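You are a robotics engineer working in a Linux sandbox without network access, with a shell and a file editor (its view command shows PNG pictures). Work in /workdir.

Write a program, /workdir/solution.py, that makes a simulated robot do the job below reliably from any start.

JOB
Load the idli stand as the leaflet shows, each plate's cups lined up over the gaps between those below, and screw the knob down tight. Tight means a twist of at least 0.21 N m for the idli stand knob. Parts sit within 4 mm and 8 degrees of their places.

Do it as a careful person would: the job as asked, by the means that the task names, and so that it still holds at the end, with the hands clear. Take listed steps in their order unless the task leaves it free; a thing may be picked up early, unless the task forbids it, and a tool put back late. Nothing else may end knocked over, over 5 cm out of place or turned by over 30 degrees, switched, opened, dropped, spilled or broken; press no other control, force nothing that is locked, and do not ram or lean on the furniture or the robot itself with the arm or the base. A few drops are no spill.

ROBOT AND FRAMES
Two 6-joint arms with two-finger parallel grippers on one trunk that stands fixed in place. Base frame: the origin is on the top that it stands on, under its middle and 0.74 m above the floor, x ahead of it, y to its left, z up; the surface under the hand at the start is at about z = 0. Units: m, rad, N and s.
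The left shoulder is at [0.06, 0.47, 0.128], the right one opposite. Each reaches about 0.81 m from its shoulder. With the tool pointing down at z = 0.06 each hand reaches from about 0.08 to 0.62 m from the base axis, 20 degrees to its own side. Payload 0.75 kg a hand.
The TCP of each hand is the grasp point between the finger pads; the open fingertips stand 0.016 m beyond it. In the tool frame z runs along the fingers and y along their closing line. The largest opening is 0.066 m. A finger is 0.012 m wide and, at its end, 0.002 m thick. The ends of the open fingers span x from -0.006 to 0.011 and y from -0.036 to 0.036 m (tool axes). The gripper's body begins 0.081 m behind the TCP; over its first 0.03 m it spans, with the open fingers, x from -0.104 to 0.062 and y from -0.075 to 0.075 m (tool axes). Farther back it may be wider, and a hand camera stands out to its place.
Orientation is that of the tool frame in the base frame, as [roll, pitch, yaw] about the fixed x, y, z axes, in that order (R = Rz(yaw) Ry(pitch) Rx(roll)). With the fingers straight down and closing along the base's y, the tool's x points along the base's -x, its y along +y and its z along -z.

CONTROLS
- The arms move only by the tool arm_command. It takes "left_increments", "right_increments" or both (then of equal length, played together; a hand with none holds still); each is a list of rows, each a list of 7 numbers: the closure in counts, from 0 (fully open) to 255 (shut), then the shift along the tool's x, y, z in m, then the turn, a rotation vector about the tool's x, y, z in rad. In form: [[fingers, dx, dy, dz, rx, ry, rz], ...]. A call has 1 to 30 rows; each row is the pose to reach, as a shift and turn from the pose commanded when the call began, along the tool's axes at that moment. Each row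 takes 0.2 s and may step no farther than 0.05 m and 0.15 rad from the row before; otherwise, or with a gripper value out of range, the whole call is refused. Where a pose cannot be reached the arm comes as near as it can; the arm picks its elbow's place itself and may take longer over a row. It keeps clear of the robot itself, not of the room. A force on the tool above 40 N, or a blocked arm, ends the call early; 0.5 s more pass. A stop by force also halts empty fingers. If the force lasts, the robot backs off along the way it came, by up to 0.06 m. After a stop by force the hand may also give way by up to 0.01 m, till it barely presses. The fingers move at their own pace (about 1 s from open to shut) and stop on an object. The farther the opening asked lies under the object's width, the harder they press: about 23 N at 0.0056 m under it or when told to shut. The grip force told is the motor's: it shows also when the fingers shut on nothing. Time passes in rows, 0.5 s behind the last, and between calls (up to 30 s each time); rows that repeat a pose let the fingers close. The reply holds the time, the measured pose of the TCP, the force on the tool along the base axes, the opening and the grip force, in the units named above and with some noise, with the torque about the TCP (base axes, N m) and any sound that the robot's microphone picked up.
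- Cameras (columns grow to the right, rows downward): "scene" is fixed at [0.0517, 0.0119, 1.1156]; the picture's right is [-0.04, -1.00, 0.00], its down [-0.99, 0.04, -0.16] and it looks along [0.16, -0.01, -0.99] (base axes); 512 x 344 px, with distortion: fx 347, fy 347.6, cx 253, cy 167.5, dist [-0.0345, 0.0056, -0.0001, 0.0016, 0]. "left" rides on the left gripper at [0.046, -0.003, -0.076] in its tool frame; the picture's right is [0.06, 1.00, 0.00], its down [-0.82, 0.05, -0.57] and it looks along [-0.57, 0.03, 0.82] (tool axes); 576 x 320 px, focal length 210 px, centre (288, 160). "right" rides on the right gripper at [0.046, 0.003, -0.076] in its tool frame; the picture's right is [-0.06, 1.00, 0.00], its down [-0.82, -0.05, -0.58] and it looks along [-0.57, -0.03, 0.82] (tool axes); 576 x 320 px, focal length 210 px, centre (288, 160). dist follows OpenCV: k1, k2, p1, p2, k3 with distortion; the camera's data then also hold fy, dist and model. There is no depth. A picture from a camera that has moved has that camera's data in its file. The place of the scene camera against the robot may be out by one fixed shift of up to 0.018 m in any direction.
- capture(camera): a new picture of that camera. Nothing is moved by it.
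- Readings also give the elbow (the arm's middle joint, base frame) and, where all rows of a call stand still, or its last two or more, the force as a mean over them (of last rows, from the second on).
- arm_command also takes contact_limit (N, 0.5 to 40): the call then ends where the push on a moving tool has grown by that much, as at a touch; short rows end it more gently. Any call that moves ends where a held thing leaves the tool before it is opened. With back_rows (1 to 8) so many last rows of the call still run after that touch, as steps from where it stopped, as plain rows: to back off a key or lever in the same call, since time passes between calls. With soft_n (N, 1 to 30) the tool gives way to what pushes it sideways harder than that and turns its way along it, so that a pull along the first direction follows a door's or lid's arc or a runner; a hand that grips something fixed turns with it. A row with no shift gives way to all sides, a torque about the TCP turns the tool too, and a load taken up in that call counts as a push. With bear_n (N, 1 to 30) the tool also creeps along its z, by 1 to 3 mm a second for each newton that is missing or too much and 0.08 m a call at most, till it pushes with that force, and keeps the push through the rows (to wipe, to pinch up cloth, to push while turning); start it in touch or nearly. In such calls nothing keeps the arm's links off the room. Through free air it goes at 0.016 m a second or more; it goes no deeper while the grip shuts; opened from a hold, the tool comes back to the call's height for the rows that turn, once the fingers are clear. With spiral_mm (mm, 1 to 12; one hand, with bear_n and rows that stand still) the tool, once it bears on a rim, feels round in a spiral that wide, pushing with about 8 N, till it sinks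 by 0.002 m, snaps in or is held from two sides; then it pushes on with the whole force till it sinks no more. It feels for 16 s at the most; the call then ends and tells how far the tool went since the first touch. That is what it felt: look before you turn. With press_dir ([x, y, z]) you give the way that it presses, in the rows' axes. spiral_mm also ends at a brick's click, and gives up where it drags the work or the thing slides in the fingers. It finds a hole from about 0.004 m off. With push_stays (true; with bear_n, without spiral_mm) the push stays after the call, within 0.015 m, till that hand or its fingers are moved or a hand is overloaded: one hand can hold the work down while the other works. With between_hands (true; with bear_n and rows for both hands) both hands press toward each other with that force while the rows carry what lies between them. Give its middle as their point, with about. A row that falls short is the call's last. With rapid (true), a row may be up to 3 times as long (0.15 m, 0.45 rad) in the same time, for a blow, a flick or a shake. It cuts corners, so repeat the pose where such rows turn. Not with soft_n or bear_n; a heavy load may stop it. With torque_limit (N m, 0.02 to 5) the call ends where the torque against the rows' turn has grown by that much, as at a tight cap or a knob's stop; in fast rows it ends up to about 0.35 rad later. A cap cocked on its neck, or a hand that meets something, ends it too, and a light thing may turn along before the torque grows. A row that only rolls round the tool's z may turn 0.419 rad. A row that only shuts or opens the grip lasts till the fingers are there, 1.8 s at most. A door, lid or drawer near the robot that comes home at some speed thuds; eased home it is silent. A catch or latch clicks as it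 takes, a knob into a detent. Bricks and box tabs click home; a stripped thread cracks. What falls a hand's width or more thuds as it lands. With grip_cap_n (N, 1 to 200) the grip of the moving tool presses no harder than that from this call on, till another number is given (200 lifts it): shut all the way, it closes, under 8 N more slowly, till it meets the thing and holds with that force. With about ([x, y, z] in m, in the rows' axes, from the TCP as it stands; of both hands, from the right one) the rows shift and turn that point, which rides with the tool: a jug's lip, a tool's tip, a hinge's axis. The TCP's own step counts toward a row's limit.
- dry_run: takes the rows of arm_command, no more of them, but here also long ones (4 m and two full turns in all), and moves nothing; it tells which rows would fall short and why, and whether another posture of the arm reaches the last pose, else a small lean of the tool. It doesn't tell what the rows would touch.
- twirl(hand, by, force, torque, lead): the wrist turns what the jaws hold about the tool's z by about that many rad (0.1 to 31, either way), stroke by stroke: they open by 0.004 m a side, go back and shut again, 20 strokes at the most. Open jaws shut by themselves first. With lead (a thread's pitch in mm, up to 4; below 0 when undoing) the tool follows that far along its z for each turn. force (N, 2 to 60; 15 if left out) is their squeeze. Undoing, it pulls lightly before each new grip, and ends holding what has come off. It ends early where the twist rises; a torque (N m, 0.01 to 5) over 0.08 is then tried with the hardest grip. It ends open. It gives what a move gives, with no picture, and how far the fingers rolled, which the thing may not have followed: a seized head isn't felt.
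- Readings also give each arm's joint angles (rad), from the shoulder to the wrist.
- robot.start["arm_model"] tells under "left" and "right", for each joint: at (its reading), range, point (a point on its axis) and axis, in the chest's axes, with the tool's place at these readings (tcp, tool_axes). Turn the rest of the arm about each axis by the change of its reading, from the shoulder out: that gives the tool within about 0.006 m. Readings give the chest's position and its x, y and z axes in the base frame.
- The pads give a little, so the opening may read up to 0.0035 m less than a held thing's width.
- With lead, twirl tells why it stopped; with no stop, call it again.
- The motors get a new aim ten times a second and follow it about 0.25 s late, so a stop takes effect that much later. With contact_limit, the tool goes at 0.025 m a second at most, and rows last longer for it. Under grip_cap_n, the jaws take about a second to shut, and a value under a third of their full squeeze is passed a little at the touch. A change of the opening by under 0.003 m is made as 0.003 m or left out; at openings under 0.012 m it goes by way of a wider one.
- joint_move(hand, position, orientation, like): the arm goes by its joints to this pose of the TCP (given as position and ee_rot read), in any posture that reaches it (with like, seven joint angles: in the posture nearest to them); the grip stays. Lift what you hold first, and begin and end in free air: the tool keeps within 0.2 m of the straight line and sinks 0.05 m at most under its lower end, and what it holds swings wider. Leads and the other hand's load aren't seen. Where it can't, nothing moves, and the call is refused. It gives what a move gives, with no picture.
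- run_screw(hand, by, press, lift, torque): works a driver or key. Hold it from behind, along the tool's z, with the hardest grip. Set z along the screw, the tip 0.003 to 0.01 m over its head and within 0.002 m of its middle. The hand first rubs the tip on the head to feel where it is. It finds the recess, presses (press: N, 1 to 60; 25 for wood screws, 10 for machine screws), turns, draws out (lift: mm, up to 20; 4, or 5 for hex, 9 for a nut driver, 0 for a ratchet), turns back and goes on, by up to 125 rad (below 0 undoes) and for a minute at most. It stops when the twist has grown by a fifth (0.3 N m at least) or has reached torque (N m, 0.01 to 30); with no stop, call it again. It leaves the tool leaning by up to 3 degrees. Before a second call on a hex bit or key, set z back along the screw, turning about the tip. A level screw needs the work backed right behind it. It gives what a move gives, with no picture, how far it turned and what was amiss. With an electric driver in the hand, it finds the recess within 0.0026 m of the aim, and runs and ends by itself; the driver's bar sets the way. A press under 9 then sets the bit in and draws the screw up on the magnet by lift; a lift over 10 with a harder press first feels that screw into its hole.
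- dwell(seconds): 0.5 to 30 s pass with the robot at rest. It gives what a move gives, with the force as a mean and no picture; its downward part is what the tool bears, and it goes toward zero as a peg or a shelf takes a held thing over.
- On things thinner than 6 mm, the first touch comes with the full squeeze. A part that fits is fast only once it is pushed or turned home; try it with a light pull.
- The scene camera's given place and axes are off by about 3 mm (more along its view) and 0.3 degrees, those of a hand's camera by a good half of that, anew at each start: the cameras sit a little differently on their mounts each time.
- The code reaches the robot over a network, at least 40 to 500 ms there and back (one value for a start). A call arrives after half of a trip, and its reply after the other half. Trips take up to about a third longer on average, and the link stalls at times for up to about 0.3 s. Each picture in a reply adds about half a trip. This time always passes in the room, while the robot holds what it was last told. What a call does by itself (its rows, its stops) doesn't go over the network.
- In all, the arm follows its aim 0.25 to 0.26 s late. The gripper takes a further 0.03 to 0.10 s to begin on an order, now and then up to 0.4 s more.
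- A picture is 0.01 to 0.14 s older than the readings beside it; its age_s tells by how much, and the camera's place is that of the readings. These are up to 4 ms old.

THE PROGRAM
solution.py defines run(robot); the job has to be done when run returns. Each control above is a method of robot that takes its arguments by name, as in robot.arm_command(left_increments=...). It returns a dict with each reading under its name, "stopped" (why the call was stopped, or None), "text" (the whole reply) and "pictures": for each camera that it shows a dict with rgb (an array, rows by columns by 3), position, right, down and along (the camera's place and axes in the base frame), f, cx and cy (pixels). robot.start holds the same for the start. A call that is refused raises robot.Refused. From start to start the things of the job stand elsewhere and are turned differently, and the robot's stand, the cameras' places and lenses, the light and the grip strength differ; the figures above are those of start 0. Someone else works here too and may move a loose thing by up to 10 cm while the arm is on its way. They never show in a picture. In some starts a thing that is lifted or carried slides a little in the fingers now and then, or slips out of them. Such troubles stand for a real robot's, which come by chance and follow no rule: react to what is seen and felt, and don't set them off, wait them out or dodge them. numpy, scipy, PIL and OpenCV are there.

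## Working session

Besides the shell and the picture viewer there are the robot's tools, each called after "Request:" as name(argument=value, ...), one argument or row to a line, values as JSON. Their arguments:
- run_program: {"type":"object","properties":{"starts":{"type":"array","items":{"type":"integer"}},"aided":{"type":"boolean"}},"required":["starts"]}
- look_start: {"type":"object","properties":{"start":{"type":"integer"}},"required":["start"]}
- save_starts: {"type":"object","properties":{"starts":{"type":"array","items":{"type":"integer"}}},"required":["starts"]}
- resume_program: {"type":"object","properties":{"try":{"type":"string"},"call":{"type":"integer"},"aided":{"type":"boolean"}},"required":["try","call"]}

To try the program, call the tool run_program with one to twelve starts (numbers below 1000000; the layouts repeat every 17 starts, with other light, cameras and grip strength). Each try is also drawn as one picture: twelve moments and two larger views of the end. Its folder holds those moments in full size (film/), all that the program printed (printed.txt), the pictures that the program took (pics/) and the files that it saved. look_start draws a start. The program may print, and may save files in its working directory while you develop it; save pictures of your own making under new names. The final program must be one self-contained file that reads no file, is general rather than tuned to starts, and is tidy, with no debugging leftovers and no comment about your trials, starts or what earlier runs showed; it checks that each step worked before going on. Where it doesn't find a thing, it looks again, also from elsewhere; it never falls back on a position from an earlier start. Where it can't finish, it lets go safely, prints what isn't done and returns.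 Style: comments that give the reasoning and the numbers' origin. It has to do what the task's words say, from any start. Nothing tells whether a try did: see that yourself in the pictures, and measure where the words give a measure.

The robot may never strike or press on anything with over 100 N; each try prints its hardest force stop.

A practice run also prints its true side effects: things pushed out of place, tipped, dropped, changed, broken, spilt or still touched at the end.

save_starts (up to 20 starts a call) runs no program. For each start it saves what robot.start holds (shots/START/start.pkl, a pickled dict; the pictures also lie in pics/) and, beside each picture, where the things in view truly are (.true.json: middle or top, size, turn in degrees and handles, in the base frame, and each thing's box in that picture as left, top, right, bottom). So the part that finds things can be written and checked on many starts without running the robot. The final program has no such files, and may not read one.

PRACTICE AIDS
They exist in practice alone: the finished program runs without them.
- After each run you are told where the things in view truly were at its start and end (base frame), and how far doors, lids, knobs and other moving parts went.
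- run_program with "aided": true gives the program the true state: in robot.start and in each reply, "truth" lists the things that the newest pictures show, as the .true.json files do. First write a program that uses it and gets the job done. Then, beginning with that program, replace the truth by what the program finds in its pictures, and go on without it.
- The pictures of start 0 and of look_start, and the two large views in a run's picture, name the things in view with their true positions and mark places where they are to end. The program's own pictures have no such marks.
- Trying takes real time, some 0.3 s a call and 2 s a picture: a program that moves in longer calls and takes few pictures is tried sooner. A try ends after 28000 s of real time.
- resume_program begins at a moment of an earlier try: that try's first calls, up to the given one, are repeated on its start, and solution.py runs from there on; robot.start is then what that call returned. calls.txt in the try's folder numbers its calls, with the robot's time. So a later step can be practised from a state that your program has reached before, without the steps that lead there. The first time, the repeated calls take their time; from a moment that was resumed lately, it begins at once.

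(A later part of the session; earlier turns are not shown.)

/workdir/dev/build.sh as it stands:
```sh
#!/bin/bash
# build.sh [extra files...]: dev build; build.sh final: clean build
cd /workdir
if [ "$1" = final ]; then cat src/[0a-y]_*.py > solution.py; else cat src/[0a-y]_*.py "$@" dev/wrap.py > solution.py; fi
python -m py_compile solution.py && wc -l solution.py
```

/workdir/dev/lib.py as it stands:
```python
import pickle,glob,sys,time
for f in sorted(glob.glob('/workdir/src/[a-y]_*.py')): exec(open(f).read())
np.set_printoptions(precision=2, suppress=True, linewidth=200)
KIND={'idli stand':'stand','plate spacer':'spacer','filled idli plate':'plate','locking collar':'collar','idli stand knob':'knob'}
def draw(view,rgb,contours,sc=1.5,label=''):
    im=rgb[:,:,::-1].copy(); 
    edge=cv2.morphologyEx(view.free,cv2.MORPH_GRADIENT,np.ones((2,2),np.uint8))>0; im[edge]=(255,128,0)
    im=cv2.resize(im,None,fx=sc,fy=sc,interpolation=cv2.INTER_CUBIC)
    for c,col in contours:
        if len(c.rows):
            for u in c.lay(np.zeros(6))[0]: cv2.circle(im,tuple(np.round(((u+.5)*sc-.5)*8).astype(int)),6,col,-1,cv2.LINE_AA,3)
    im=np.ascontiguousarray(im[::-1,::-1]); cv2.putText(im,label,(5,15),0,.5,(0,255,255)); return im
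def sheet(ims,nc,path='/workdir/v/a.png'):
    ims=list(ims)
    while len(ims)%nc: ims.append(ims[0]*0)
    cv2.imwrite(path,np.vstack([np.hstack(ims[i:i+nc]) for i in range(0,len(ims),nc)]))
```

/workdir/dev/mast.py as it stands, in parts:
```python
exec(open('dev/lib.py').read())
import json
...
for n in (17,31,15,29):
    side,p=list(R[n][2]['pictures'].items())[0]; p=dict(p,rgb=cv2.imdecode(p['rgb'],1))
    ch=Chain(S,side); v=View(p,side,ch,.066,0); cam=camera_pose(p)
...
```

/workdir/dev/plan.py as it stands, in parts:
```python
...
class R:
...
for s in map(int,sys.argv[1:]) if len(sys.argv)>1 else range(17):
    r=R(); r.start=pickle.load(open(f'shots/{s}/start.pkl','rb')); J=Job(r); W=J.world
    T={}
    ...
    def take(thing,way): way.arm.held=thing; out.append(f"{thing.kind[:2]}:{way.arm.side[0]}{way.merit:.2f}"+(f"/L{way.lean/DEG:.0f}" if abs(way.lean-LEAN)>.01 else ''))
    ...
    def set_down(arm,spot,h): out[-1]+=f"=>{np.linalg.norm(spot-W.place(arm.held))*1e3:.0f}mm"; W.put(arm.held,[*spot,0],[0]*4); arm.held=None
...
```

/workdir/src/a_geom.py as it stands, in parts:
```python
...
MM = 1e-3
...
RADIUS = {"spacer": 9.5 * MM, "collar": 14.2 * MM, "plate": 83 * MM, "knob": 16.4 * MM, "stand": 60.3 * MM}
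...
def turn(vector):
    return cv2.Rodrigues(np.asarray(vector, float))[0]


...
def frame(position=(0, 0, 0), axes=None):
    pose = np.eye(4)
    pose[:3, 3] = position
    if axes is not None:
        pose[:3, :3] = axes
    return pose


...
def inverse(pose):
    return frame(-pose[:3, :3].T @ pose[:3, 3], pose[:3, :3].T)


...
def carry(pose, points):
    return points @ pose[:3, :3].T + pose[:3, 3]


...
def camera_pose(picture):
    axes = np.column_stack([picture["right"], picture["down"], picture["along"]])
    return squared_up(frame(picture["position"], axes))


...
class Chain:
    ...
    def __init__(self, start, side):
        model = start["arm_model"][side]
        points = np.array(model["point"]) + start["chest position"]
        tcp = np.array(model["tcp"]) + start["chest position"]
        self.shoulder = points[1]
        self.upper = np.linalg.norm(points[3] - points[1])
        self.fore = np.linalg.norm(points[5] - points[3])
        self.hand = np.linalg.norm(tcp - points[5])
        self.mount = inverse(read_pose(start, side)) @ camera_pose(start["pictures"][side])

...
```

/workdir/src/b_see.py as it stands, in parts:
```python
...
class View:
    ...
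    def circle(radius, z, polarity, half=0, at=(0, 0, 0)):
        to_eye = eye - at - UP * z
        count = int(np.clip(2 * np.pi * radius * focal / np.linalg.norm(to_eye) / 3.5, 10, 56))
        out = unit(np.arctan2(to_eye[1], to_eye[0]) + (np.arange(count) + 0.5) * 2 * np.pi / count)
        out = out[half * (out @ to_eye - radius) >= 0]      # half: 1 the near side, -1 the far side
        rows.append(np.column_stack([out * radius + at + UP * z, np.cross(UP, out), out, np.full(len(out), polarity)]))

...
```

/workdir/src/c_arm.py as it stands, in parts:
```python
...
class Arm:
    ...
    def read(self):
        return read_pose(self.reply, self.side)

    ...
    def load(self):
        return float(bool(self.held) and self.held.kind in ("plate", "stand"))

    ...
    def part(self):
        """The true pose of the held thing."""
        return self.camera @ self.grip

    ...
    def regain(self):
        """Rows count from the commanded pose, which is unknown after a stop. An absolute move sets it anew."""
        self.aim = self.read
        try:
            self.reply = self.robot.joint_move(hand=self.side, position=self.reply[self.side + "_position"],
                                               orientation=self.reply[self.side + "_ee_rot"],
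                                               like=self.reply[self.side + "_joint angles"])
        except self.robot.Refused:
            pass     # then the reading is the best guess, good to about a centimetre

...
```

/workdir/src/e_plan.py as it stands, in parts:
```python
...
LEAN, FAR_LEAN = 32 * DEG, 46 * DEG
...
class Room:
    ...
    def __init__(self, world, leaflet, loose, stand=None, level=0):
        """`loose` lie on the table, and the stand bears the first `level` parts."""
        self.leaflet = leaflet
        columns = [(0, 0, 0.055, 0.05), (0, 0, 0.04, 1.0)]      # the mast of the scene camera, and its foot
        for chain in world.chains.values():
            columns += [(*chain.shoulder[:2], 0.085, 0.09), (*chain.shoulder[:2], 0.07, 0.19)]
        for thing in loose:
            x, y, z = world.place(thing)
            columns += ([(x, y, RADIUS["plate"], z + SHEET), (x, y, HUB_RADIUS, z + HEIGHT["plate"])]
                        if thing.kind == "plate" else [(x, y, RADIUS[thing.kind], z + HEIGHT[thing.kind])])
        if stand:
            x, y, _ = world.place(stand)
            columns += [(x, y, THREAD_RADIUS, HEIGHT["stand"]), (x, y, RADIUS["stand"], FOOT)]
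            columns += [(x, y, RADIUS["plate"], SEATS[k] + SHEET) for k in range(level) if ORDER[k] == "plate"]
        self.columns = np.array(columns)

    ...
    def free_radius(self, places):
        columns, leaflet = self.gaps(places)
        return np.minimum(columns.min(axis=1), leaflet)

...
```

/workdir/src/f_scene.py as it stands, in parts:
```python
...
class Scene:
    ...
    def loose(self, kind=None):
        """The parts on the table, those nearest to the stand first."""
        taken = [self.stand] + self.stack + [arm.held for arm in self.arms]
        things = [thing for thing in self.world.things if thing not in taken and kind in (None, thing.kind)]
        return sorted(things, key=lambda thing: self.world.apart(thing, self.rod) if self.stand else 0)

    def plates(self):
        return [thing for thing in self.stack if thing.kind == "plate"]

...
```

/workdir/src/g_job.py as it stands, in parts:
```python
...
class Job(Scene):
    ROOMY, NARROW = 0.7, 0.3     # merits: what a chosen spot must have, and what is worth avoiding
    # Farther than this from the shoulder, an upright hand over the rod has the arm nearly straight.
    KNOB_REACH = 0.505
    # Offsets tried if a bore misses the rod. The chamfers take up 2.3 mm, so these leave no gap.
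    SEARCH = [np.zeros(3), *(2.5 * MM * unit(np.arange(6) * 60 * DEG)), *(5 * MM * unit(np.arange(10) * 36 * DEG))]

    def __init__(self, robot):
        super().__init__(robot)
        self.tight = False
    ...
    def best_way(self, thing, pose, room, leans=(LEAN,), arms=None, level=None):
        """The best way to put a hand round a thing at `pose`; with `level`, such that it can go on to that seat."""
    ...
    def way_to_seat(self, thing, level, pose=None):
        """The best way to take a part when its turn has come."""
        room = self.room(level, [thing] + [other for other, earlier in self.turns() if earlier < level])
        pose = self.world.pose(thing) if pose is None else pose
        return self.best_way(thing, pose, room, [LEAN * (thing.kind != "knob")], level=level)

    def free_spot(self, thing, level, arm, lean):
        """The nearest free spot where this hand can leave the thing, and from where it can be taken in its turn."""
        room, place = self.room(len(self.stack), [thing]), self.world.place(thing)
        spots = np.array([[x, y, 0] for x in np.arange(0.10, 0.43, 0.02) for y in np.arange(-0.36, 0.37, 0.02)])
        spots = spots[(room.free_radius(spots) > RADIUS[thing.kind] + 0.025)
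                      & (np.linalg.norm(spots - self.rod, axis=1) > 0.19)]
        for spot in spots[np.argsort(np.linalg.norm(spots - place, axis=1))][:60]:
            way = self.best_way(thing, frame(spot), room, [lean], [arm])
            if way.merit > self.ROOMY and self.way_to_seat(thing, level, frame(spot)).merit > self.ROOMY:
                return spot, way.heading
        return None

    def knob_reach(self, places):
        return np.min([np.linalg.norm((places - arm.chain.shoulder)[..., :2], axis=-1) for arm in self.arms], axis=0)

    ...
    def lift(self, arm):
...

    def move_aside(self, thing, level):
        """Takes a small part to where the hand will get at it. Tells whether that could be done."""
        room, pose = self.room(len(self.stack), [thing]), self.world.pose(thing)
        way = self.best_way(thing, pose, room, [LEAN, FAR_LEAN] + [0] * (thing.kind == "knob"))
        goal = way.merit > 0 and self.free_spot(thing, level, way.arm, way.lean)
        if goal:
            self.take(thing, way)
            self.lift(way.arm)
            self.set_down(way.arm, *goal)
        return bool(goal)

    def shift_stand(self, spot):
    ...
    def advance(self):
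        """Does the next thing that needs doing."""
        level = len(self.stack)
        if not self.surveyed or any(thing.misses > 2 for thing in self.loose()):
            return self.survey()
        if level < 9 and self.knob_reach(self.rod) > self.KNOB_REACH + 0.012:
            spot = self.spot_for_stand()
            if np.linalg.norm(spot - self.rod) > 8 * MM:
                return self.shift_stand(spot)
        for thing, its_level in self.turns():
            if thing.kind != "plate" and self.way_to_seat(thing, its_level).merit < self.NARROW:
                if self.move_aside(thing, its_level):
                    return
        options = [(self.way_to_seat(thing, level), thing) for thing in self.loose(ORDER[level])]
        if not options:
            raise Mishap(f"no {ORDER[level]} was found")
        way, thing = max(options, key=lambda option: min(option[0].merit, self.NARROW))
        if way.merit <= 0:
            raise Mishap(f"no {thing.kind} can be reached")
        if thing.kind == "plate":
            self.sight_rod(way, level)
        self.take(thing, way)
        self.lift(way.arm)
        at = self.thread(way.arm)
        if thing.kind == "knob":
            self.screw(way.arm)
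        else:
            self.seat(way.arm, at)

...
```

View /workdir/v/a.png

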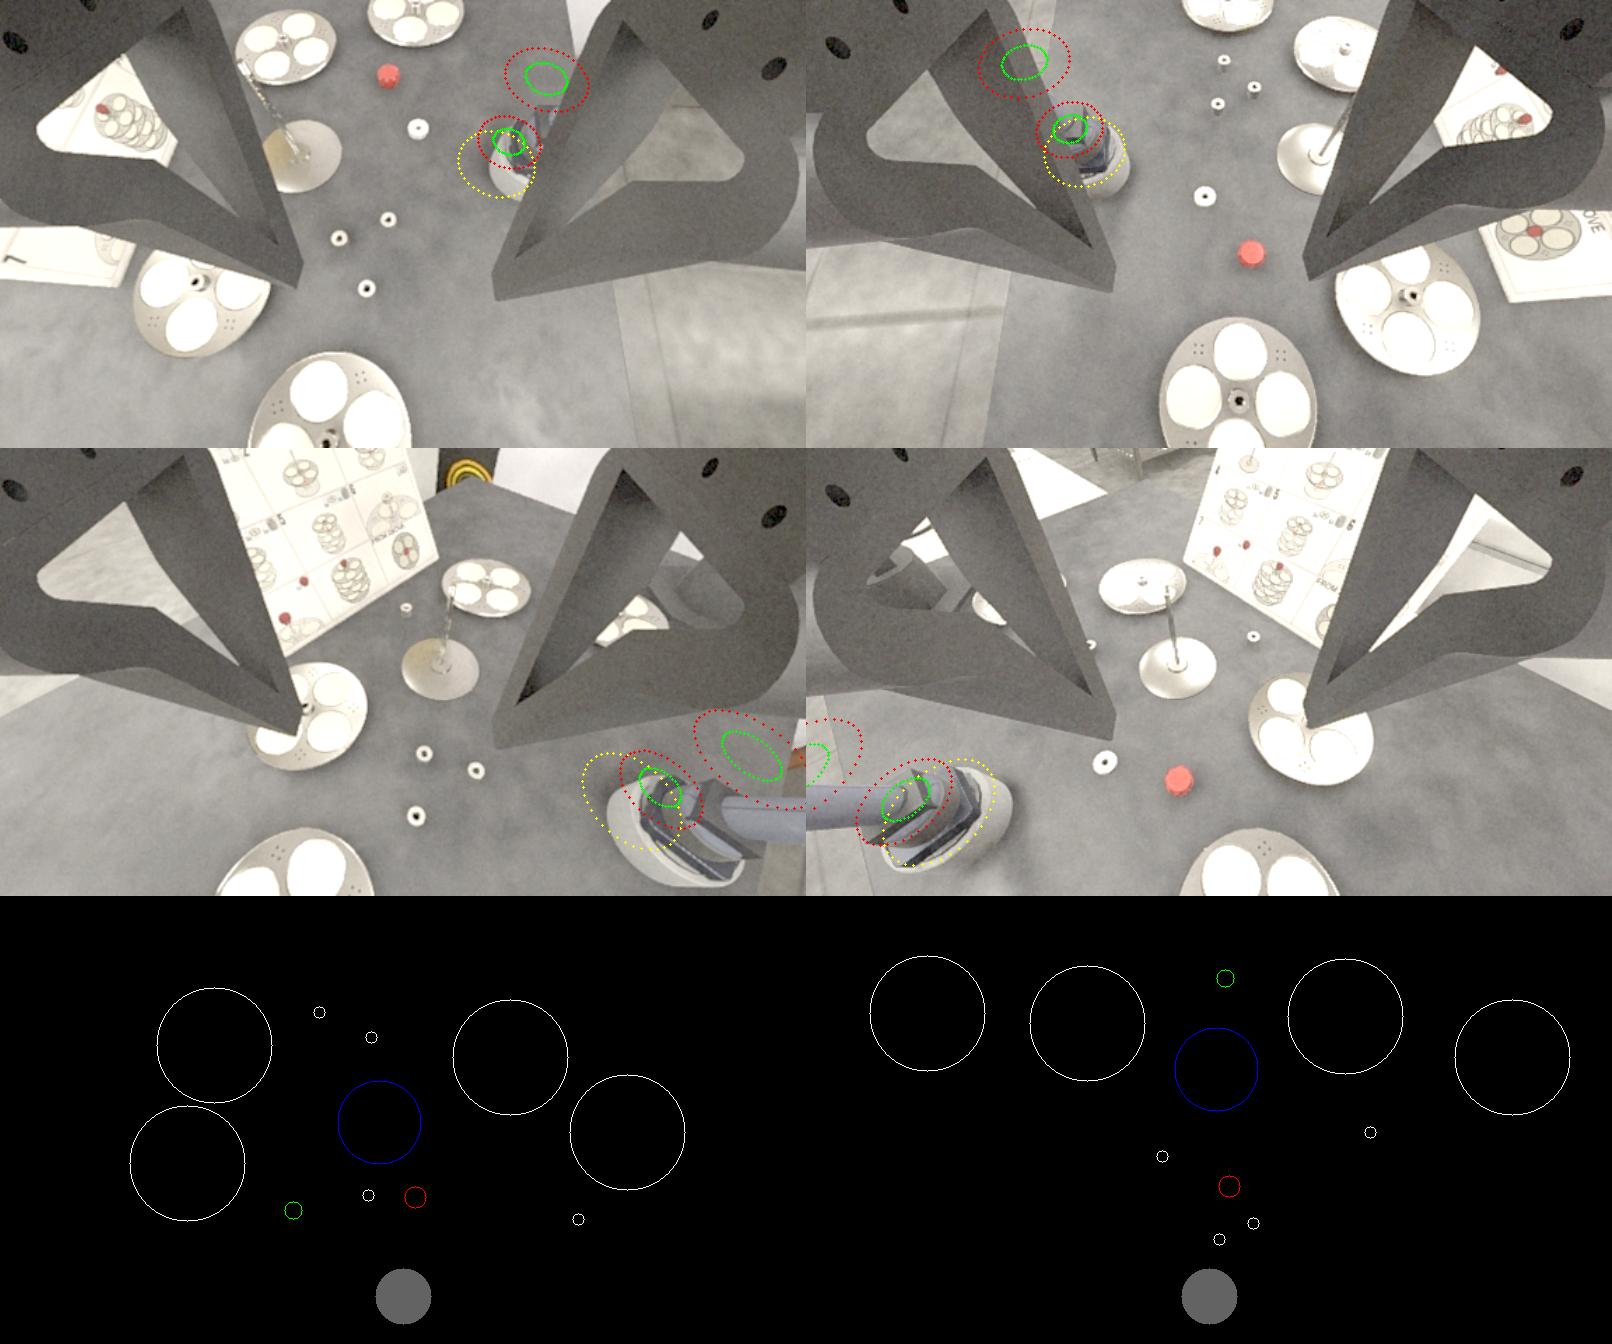

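```bash
cd /workdir; cat > dev/mast2.py <<'E'
exec(open('dev/lib.py').read())
ims=[]
for s in range(17):
    S=pickle.load(open(f'shots/{s}/start.pkl','rb')); p=S['pictures']['scene']
    cam=camera_pose(p); X,Y=np.meshgrid(np.arange(.15,-.2,-.001),np.arange(.13,-.13,-.001),indexing='ij')
    P=carry(inverse(cam),np.dstack([X,Y,0*X])).reshape(-1,3)
    K=np.array([[p['f'],0,p['cx']-.5],[0,p.get('fy',p['f']),p['cy']-.5],[0,0,1]])
    u=cv2.projectPoints(P,np.zeros(3),np.zeros(3),K,np.array(p.get('dist',[0]*5),float))[0].reshape(*X.shape,2).astype(np.float32)
    im=cv2.remap(np.clip(np.sqrt(p['rgb'][:,:,::-1]/255)*300,0,255).astype(np.uint8),u,None,cv2.INTER_CUBIC)
    cv2.circle(im,(130,150),55,(0,255,255),1); cv2.drawMarker(im,(130,150),(0,0,255),0,8); cv2.putText(im,str(s),(5,15),0,.5,(0,255,255)); ims.append(im)
    print(s,np.array(p['position']),S['chest position'],S['arm_model']['left']['point'][1])
sheet(ims,6)
E
python dev/mast2.py
```

```text
0 [0.05 0.01 1.12] [-0.0001, 0.0, 0.1281] [0.06, 0.47, 0.0]
1 [-0.04  0.2   1.05] [-0.0002, -0.0001, 0.1279] [0.06, 0.47, 0.0]
2 [-0.16  0.27  1.44] [-0.0001, 0.0001, 0.128] [0.06, 0.47, 0.0]
3 [-0.02  0.08  1.13] [-0.0001, -0.0001, 0.1282] [0.06, 0.47, 0.0]
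4 [-0.09 -0.05  1.45] [0.0, 0.0001, 0.1279] [0.06, 0.47, 0.0]
5 [-0.    0.02  1.04] [0.0002, -0.0002, 0.128] [0.06, 0.47, 0.0]
6 [-0.05  0.15  1.11] [-0.0, -0.0001, 0.1281] [0.06, 0.47, 0.0]
7 [-0.13  0.52  0.91] [-0.0001, 0.0001, 0.1279] [0.06, 0.47, 0.0]
8 [ 0.03 -0.34  1.04] [-0.0001, -0.0, 0.1279] [0.06, 0.47, 0.0]
9 [0.03 0.94 0.48] [0.0001, 0.0002, 0.1279] [0.06, 0.47, 0.0]
10 [0.04 0.17 1.06] [-0.0, -0.0001, 0.128] [0.06, 0.47, 0.0]
11 [-0.02  0.21  1.05] [-0.0001, -0.0001, 0.1279] [0.06, 0.47, 0.0]
12 [-0.63  1.1   1.05] [-0.0, -0.0002, 0.1278] [0.06, 0.47, 0.0]
13 [-0.39  1.18  0.49] [0.0, -0.0001, 0.1278] [0.06, 0.47, 0.0]
14 [-0.11  0.21  1.05] [0.0001, -0.0001, 0.1279] [0.06, 0.47, 0.0]
15 [ 0.05 -0.07  1.12] [-0.0, -0.0002, 0.1282] [0.06, 0.47, 0.0]
16 [-0.1   0.01  1.01] [0.0001, -0.0001, 0.128] [0.06, 0.47, 0.0]
```

View /workdir/v/a.png

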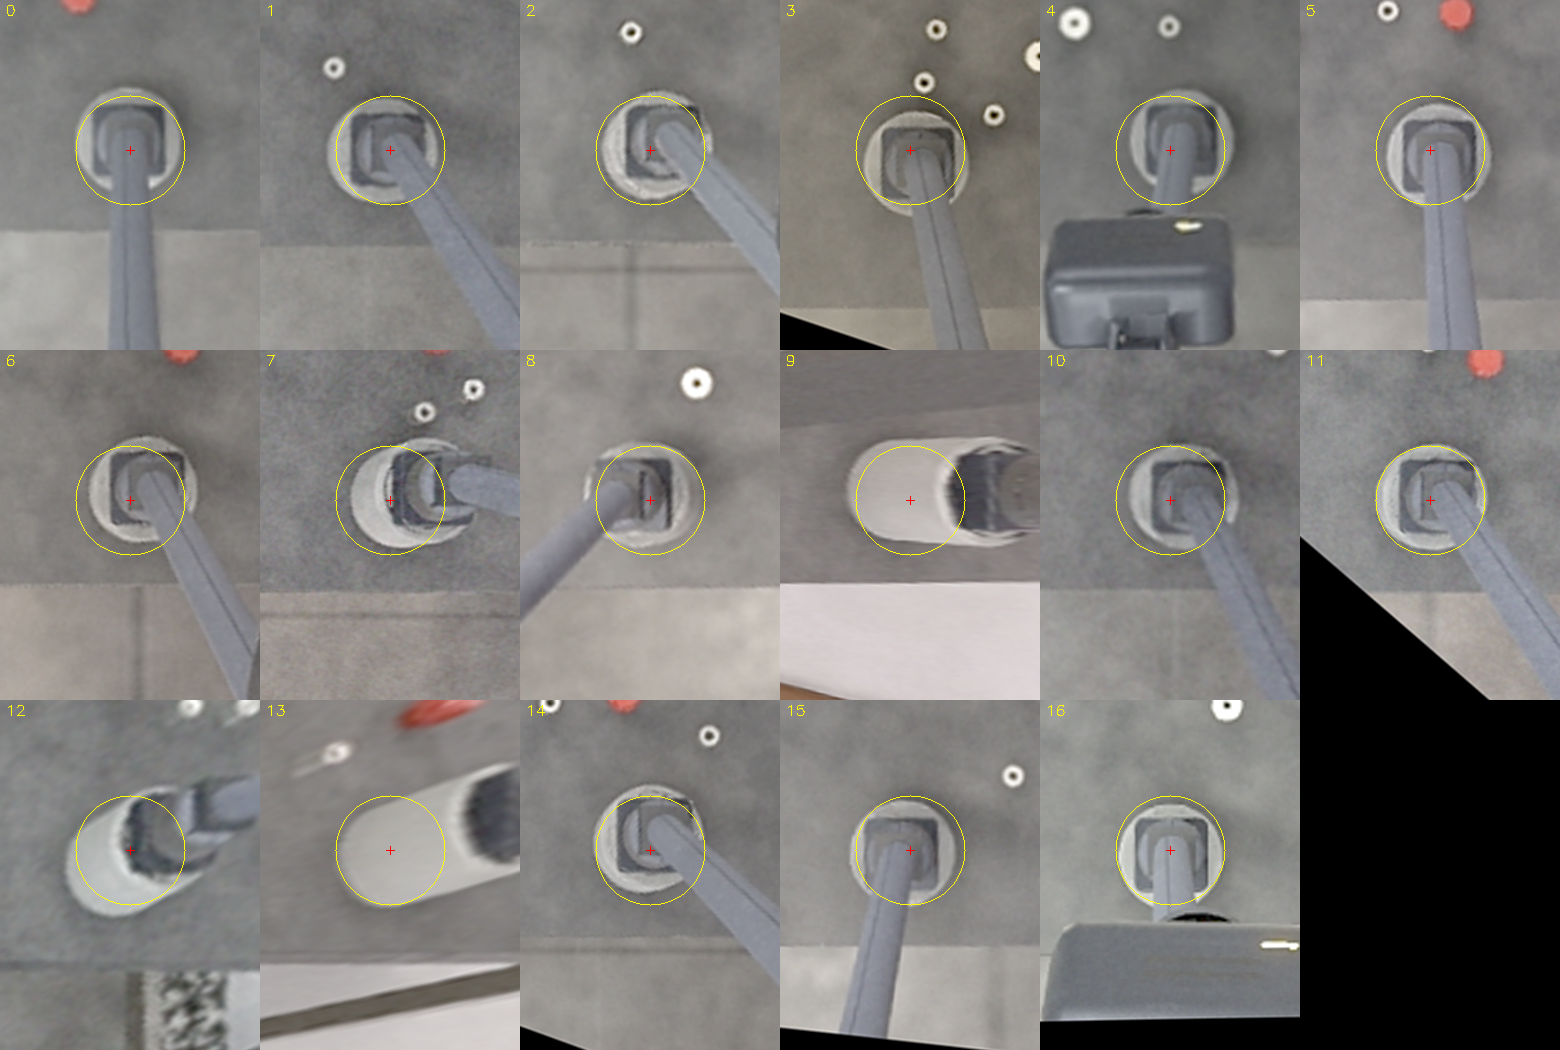

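```bash
cd /workdir; cat > dev/ed.py <<'E'
def sub(name,a,b):
    import glob
    path=glob.glob(f'/workdir/src/{name}*')[0]
    s=open(path).read(); assert s.count(a)==1,(path,s.count(a),a); open(path,'w').write(s.replace(a,b))
def between(name,a,b,new):
    import glob
    path=glob.glob(f'/workdir/src/{name}*')[0]
    s=open(path).read(); i=s.index(a); j=s.index(b,i) if b else len(s); open(path,'w').write(s[:i]+new+s[j:])
E
python - <<'E'
exec(open('/workdir/dev/ed.py').read())
sub('e_','''        columns = [(0, 0, 0.055, 0.05), (0, 0, 0.04, 1.0)]      # the mast of the scene camera, and its foot
''','''        # Columns are x, y, radius and height. First the mast between the arms, which leans back from a round foot.
        columns = [(0, 0, 0.053, 0.075), (0, 0, 0.035, 0.11), (0, 0, 0.022, 0.16), (-0.02, 0, 0.025, 0.26),
                   (-0.06, 0, 0.035, 1.0)]
''')
between('g_','    def free_spot','    def knob_reach','''    def free_spot(self, thing, level, arm, lean):
        """The nearest free spot where this hand can leave the thing, and from where it can be taken in its turn."""
        room, place = self.room(len(self.stack), [thing]), self.world.place(thing)
        spots = np.array([[x, y, 0] for x in np.arange(0.09, 0.43, 0.03) for y in np.arange(-0.36, 0.37, 0.03)])
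        spots = spots[(room.free_radius(spots) > RADIUS[thing.kind] + 0.025)
                      & (np.linalg.norm(spots - self.rod, axis=1) > 0.19)]
        for spot in spots[np.argsort(np.linalg.norm(spots - place, axis=1))]:
            way = self.best_way(thing, frame(spot), room, [lean], [arm])
            if way.merit > self.ROOMY and self.way_to_seat(thing, level, frame(spot)).merit > self.FAIR:
                return spot, way.heading
        return None

''')
sub('g_','''    ROOMY, NARROW = 0.7, 0.3     # merits: what a chosen spot must have, and what is worth avoiding''','''    ROOMY, FAIR, NARROW = 0.7, 0.5, 0.3     # grades of merit''')
sub('g_','''        way = self.best_way(thing, pose, room, [LEAN, FAR_LEAN] + [0] * (thing.kind == "knob"))
        goal = way.merit > 0 and self.free_spot(thing, level, way.arm, way.lean)
        if goal:
            self.take(thing, way)
            self.lift(way.arm)
            self.set_down(way.arm, *goal)
        return bool(goal)
''','''        ways = [self.best_way(thing, pose, room, [LEAN, FAR_LEAN], [arm]) for arm in self.arms]
        for way in sorted(ways, key=lambda way: -way.merit):
            goal = way.merit > least and self.free_spot(thing, level, way.arm, way.lean)
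            if goal:
                self.take(thing, way)
                self.lift(way.arm)
                self.set_down(way.arm, *goal)
                return True
        return False
''')
sub('g_','''    def move_aside(self, thing, level):
        """Takes a small part to where the hand will get at it. Tells whether that could be done."""''','''    def move_aside(self, thing, level, least):
        """Takes a small part to where the hand will get at it, by a way with more merit than `least`, if any."""''')
sub('g_','''            if thing.kind != "plate" and self.way_to_seat(thing, its_level).merit < self.NARROW:
                if self.move_aside(thing, its_level):
                    return
''','''            merit = 1 if thing.kind == "plate" else self.way_to_seat(thing, its_level).merit
            if merit < self.FAIR and self.move_aside(thing, its_level, max(merit + 0.2, 0)):
                return
''')
E
python dev/plan.py
```

```text
0 co:l0.76=>230mm sp:l0.96 pl:r0.97 sp:l0.88 pl:l0.96 sp:r0.97 pl:r0.96 sp:l0.96 pl:l0.97 co:l0.97 kn:l0.88/L0 4s
1 SHIFT 0.521->0.505 by 16 m1.00 sp:r0.97/L46=>272mm kn:l0.97=>134mm sp:r0.98 pl:r0.96 sp:r0.97 pl:l0.97 sp:l0.97 pl:r0.97 sp:l0.97 pl:l0.96 co:l0.97 kn:r0.79/L0 4s
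2 SHIFT 0.524->0.505 by 20 m1.00 sp:l0.97=>104mm kn:r0.97=>87mm sp:r0.97 sp:r0.15/L46=>117mm pl:r0.96 sp:r0.97 pl:l0.97 sp:r0.97 pl:r0.96 sp:l0.97 pl:l0.96 co:l0.82 kn:r0.81/L0 5s
3 sp:r0.92 pl:l0.97 sp:l0.52 pl:r0.96 sp:r0.96 pl:l0.96 sp:r0.97 pl:r0.96 co:r0.97 kn:r0.82/L0 4s
4 sp:l0.97 pl:l0.96 sp:l0.85 pl:r0.97 sp:r0.97 pl:l0.96 sp:l0.73 pl:r0.96 co:l0.97 kn:l0.80/L0 4s
5 kn:l0.49=>234mm sp:l0.60 pl:r0.97 sp:l0.65 pl:l0.97 sp:l0.98 pl:l0.96 sp:r0.96 pl:r0.96 co:l0.59 kn:l1.00/L0 6s
6 SHIFT 0.527->0.504 by 24 m1.00 kn:r0.79=>72mm sp:l0.97 pl:r0.97 sp:l0.99 pl:l0.97 sp:r0.61 pl:r0.96 sp:r0.96 pl:l0.96 co:r0.72 kn:r0.79/L0 4s
7 SHIFT 0.530->0.504 by 28 m1.00 co:r1.00=>307mm kn:l0.98=>70mm sp:r0.98 pl:r0.97 sp:r0.97 pl:l0.97 sp:r0.96 pl:r0.96 sp:r0.39 pl:l0.97 co:r0.97 kn:r0.69/L0 5s
8 kn:l0.98=>73mm sp:r0.95 pl:r0.96 sp:r0.97 pl:l0.98 sp:r0.97 pl:r0.96 sp:l0.93 pl:l0.77 co:r0.71 kn:r0.84/L0 4s
9 SHIFT 0.544->0.508 by 36 m1.00 sp:l0.75 pl:l0.96 sp:l0.67 pl:r0.97 sp:r0.97 pl:l0.96 sp:l0.97 pl:r0.96 co:l0.48 kn:l0.76/L0 4s
10 SHIFT 0.548->0.512 by 36 m1.00 kn:r0.97=>60mm sp:r0.98 pl:r0.97 sp:l0.99 pl:l0.97 sp:r0.97 pl:r0.96 sp:r0.97 pl:l0.96 co:l0.97 kn:r0.71/L0 4s
11 sp:l0.94 pl:r0.96 sp:l0.98 pl:l0.97 sp:r0.97 pl:r0.96 sp:r0.32 pl:l0.97 co:r0.98 kn:r0.96/L0 4s
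12 kn:l0.98=>47mm sp:r0.97 pl:r0.96 sp:l0.70 pl:l0.98 sp:l0.99 pl:r0.96 sp:r0.97 pl:l0.96 co:l0.97 kn:r0.76/L0 4s
13 SHIFT 0.524->0.504 by 20 m1.00 sp:r0.97 pl:r0.96 sp:l0.97 pl:l0.97 sp:l0.97 pl:r0.97 sp:l0.97 pl:l0.96 co:r0.81 kn:r0.79/L0 4s
14 sp:l0.97 pl:l0.96 sp:l0.97 pl:r0.97 sp:l0.99 pl:r0.87 sp:r0.97 pl:l0.96 co:l0.97 kn:l0.72/L0 4s
15 SHIFT 0.533->0.505 by 28 m1.00 kn:r0.96=>194mm sp:r0.96 pl:r0.96 sp:l0.97 pl:l0.97 sp:r0.97 pl:l0.96 sp:r0.96 pl:r0.96 co:l0.99 kn:r0.81/L0 7s
16 SHIFT 0.536->0.504 by 32 m1.00 kn:r0.96=>55mm sp:r0.98 pl:r0.97 sp:l0.97 pl:l0.97 sp:l0.97 pl:r0.96 sp:l0.97 pl:l0.95 co:r0.66 kn:r0.82/L0 4s
```

```bash
cd /workdir; python - <<'E'
exec(open('/workdir/dev/ed.py').read())
between('g_','        # A plate on the stand must not reach far over','    # ---- handling','''        blocked = self.room().free_radius(spots) < RADIUS["plate" if self.plates() else "stand"] + 8 * MM
        for thing in self.loose():
            # A plate on the stand must not reach far over one on the table, and the hand needs room at a small part.
            apart = np.linalg.norm(spots - self.world.place(thing), axis=1)
            blocked |= apart < 0.16 * (thing.kind == "plate")
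            cost += 0.4 * np.maximum(0.11 - apart, 0)
        return spots[np.argmin(cost + (blocked & (moved > 0)))]

''')
E
python dev/plan.py 1 2 6 7 13 15; dev/build.sh
```

```text
1 SHIFT 0.521->0.505 by 24 m1.00 kn:r0.98=>78mm sp:l0.58 pl:r0.96 sp:l0.97 pl:l0.97 sp:r0.97 pl:r0.97 sp:l0.71 pl:l0.96 co:l0.97 kn:r0.50/L0 4s
2 SHIFT 0.524->0.510 by 36 m1.00 co:l0.97=>96mm kn:l0.98=>152mm sp:r0.97 pl:l0.96 sp:r0.97 pl:r0.97 sp:r0.71 pl:l0.96 sp:r0.97 pl:r0.96 co:l0.97 kn:l0.74/L0 5s
6 SHIFT 0.527->0.504 by 24 m1.00 kn:r0.79=>72mm sp:l0.97 pl:r0.97 sp:l0.99 pl:l0.97 sp:r0.61 pl:r0.96 sp:r0.96 pl:l0.96 co:r0.72 kn:r0.79/L0 4s
7 SHIFT 0.530->0.504 by 28 m1.00 co:r1.00=>307mm kn:l0.98=>70mm sp:r0.98 pl:r0.97 sp:r0.97 pl:l0.97 sp:r0.96 pl:r0.96 sp:r0.39 pl:l0.97 co:r0.97 kn:r0.69/L0 6s
13 SHIFT 0.524->0.504 by 20 m1.00 sp:r0.97 pl:r0.96 sp:l0.97 pl:l0.97 sp:l0.97 pl:r0.97 sp:l0.97 pl:l0.96 co:r0.81 kn:r0.79/L0 4s
15 SHIFT 0.533->0.505 by 28 m1.00 kn:r0.96=>194mm sp:r0.96 pl:r0.96 sp:l0.97 pl:l0.97 sp:r0.97 pl:l0.96 sp:r0.96 pl:r0.96 co:l0.99 kn:r0.81/L0 7s
1413 solution.py
```

Request:
run_program(
  starts=[9,5,2,7],
  aided=true,
)

```text
start 9: the program ran to its end; ended at 83 s after 33 calls; force stops 0; side effects: none; picture: runs/015_start9/film.png
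truly, at the start (base frame, m): idli stand middle [0.37, 0.023, 0.081], turned -165.0 degrees; filled idli plate middle [0.4, 0.225, 0.014], turned -82.0 degrees; plate spacer middle [0.193, 0.061, 0.009], turned 72.0 degrees; filled idli plate middle [0.34, -0.17, 0.014], turned 163.0 degrees; plate spacer middle [0.237, 0.11, 0.009], turned 142.0 degrees; filled idli plate middle [0.253, 0.405, 0.014], turned -64.0 degrees; plate spacer middle [0.194, -0.066, 0.009], turned 87.0 degrees; filled idli plate middle [0.366, -0.413, 0.014], turned 64.0 degrees; locking collar middle [0.241, 0.064, 0.005], turned 160.0 degrees; idli stand knob middle [0.192, 0.001, 0.013], turned -96.0 degrees; idli stand leaflet middle [0.609, 0.033, 0.133], turned -89.0 degrees
truly, at the end (base frame, m): idli stand middle [0.37, 0.023, 0.081], turned -165.0 degrees; plate spacer middle [0.087, 0.125, 0.009], turned 164.0 degrees; filled idli plate middle [0.4, 0.225, 0.014], turned -82.0 degrees; plate spacer middle [0.193, 0.061, 0.009], turned 72.0 degrees; filled idli plate middle [0.34, -0.17, 0.014], turned 163.0 degrees; plate spacer middle [0.237, 0.11, 0.009], turned 142.0 degrees; filled idli plate middle [0.253, 0.405, 0.014], turned -64.0 degrees; plate spacer middle [0.194, -0.066, 0.009], turned 87.0 degrees; filled idli plate middle [0.366, -0.413, 0.014], turned 64.0 degrees; locking collar middle [0.241, 0.064, 0.005], turned 160.0 degrees; idli stand knob middle [0.192, 0.001, 0.013], turned -96.0 degrees; idli stand leaflet middle [0.609, 0.033, 0.133], turned -89.0 degrees
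ion.py", line 1328, in g
    r=f(*a,**k)
  File "solution.py", line 1097, in take
    self.confirm(arm, thing)
    ~~~~~~~~~~~~^^^^^^^^^^^^
  File "solution.py", line 910, in confirm
    raise Mishap(f"the {thing.kind} is not where it was seen")
<run_path>.Mishap: the stand is not where it was seen

calls 33 t 81.9 level 0

start 5: the program ran to its end; ended at 763 s after 504 calls; force stops 0; side effects: id knob is still touched; picture: runs/015_start5/film.png
truly, at the start (base frame, m): idli stand middle [0.248, 0.034, 0.081], turned -93.0 degrees; plate spacer middle [0.37, 0.045, 0.009], turned -161.0 degrees; filled idli plate middle [0.358, 0.27, 0.014], turned -98.0 degrees; plate spacer middle [0.144, 0.05, 0.009], turned -139.0 degrees; filled idli plate middle [0.34, -0.154, 0.014], turned -104.0 degrees; plate spacer middle [0.405, 0.12, 0.009], turned -44.0 degrees; filled idli plate middle [0.189, 0.308, 0.014], turned -95.0 degrees; plate spacer middle [0.109, -0.25, 0.009], turned 115.0 degrees; filled idli plate middle [0.234, -0.321, 0.014], turned -93.0 degrees; locking collar middle [0.122, 0.156, 0.005], turned -118.0 degrees; idli stand knob middle [0.141, -0.018, 0.013], turned -73.0 degrees; idli stand leaflet middle [0.568, 0.015, 0.133], turned -89.0 degrees
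truly, at the end (base frame, m): idli stand middle [0.247, 0.031, 0.081], turned -93.0 degrees; filled idli plate middle [0.247, 0.031, 0.063], turned -46.0 degrees; filled idli plate middle [0.247, 0.031, 0.031], turned -1.0 degrees; filled idli plate middle [0.247, 0.031, 0.094], turned 179.0 degrees; filled idli plate middle [0.248, 0.031, 0.126], turned -136.0 degrees; locking collar middle [0.248, 0.032, 0.144], turned 123.0 degrees; idli stand knob middle [0.247, 0.03, 0.174], turned 14.0 degrees; idli stand leaflet middle [0.568, 0.015, 0.133], turned -89.0 degrees
calls 504 t 762.9 level 9

start 2: the program ran to its end; ended at 72 s after 33 calls; force stops 0; side effects: none; picture: runs/015_start2/film.png
truly, at the start (base frame, m): idli stand middle [0.31, -0.01, 0.081], turned -90.0 degrees; plate spacer middle [0.199, 0.023, 0.009], turned 95.0 degrees; filled idli plate middle [0.381, 0.185, 0.014], turned -105.0 degrees; plate spacer middle [0.265, -0.096, 0.009], turned 121.0 degrees; filled idli plate middle [0.37, -0.219, 0.014], turned -99.0 degrees; plate spacer middle [0.113, 0.024, 0.009], turned 18.0 degrees; filled idli plate middle [0.267, 0.433, 0.014], turned 161.0 degrees; plate spacer middle [0.208, -0.189, 0.009], turned 169.0 degrees; filled idli plate middle [0.292, -0.442, 0.014], turned 8.0 degrees; locking collar middle [0.221, 0.086, 0.005], turned 85.0 degrees; idli stand knob middle [0.174, -0.052, 0.013], turned -86.0 degrees; idli stand leaflet middle [0.609, -0.01, 0.133], turned -90.0 degrees
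truly, at the end (base frame, m): idli stand middle [0.31, -0.01, 0.081], turned -90.0 degrees; plate spacer middle [0.199, 0.023, 0.009], turned 95.0 degrees; filled idli plate middle [0.381, 0.185, 0.014], turned -105.0 degrees; plate spacer middle [0.265, -0.096, 0.009], turned 121.0 degrees; filled idli plate middle [0.37, -0.219, 0.014], turned -99.0 degrees; plate spacer middle [0.113, 0.024, 0.009], turned 18.0 degrees; filled idli plate middle [0.267, 0.433, 0.014], turned 161.0 degrees; plate spacer middle [0.208, -0.189, 0.009], turned 169.0 degrees; filled idli plate middle [0.292, -0.442, 0.014], turned 8.0 degrees; locking collar middle [0.221, 0.086, 0.005], turned 85.0 degrees; idli stand knob middle [0.174, -0.052, 0.013], turned -86.0 degrees; idli stand leaflet middle [0.609, -0.01, 0.133], turned -90.0 degrees
ion.py", line 1328, in g
    r=f(*a,**k)
  File "solution.py", line 1097, in take
    self.confirm(arm, thing)
    ~~~~~~~~~~~~^^^^^^^^^^^^
  File "solution.py", line 910, in confirm
    raise Mishap(f"the {thing.kind} is not where it was seen")
<run_path>.Mishap: the stand is not where it was seen

calls 33 t 71.8 level 0

start 7: the program ran to its end; ended at 79 s after 33 calls; force stops 0; side effects: none; picture: runs/015_start7/film.png
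truly, at the start (base frame, m): idli stand middle [0.323, -0.01, 0.081], turned -99.0 degrees; plate spacer middle [0.199, 0.067, 0.009], turned 143.0 degrees; filled idli plate middle [0.389, 0.173, 0.014], turned -84.0 degrees; plate spacer middle [0.081, -0.015, 0.009], turned 176.0 degrees; filled idli plate middle [0.4, -0.195, 0.014], turned -104.0 degrees; plate spacer middle [0.104, -0.063, 0.009], turned 119.0 degrees; filled idli plate middle [0.404, 0.402, 0.014], turned -171.0 degrees; plate spacer middle [0.234, -0.231, 0.009], turned 120.0 degrees; filled idli plate middle [0.341, -0.434, 0.014], turned 48.0 degrees; locking collar middle [0.453, -0.024, 0.005], turned -80.0 degrees; idli stand knob middle [0.157, -0.029, 0.013], turned -121.0 degrees; idli stand leaflet middle [0.615, -0.016, 0.133], turned -91.0 degrees
truly, at the end (base frame, m): idli stand middle [0.323, -0.01, 0.081], turned -99.0 degrees; plate spacer middle [0.199, 0.067, 0.009], turned 143.0 degrees; filled idli plate middle [0.389, 0.173, 0.014], turned -84.0 degrees; plate spacer middle [0.081, -0.015, 0.009], turned 176.0 degrees; filled idli plate middle [0.4, -0.195, 0.014], turned -104.0 degrees; plate spacer middle [0.104, -0.063, 0.009], turned 119.0 degrees; filled idli plate middle [0.404, 0.402, 0.014], turned -171.0 degrees; plate spacer middle [0.234, -0.231, 0.009], turned 120.0 degrees; filled idli plate middle [0.341, -0.434, 0.014], turned 48.0 degrees; locking collar middle [0.453, -0.024, 0.005], turned -80.0 degrees; idli stand knob middle [0.157, -0.029, 0.013], turned -121.0 degrees; idli stand leaflet middle [0.615, -0.016, 0.133], turned -91.0 degrees
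ion.py", line 1328, in g
    r=f(*a,**k)
  File "solution.py", line 1097, in take
    self.confirm(arm, thing)
    ~~~~~~~~~~~~^^^^^^^^^^^^
  File "solution.py", line 910, in confirm
    raise Mishap(f"the {thing.kind} is not where it was seen")
<run_path>.Mishap: the stand is not where it was seen

calls 33 t 78.1 level 0
```

```bash
cd /workdir; ls runs | tail -4
```

```text
015_start2
015_start5
015_start7
015_start9
```

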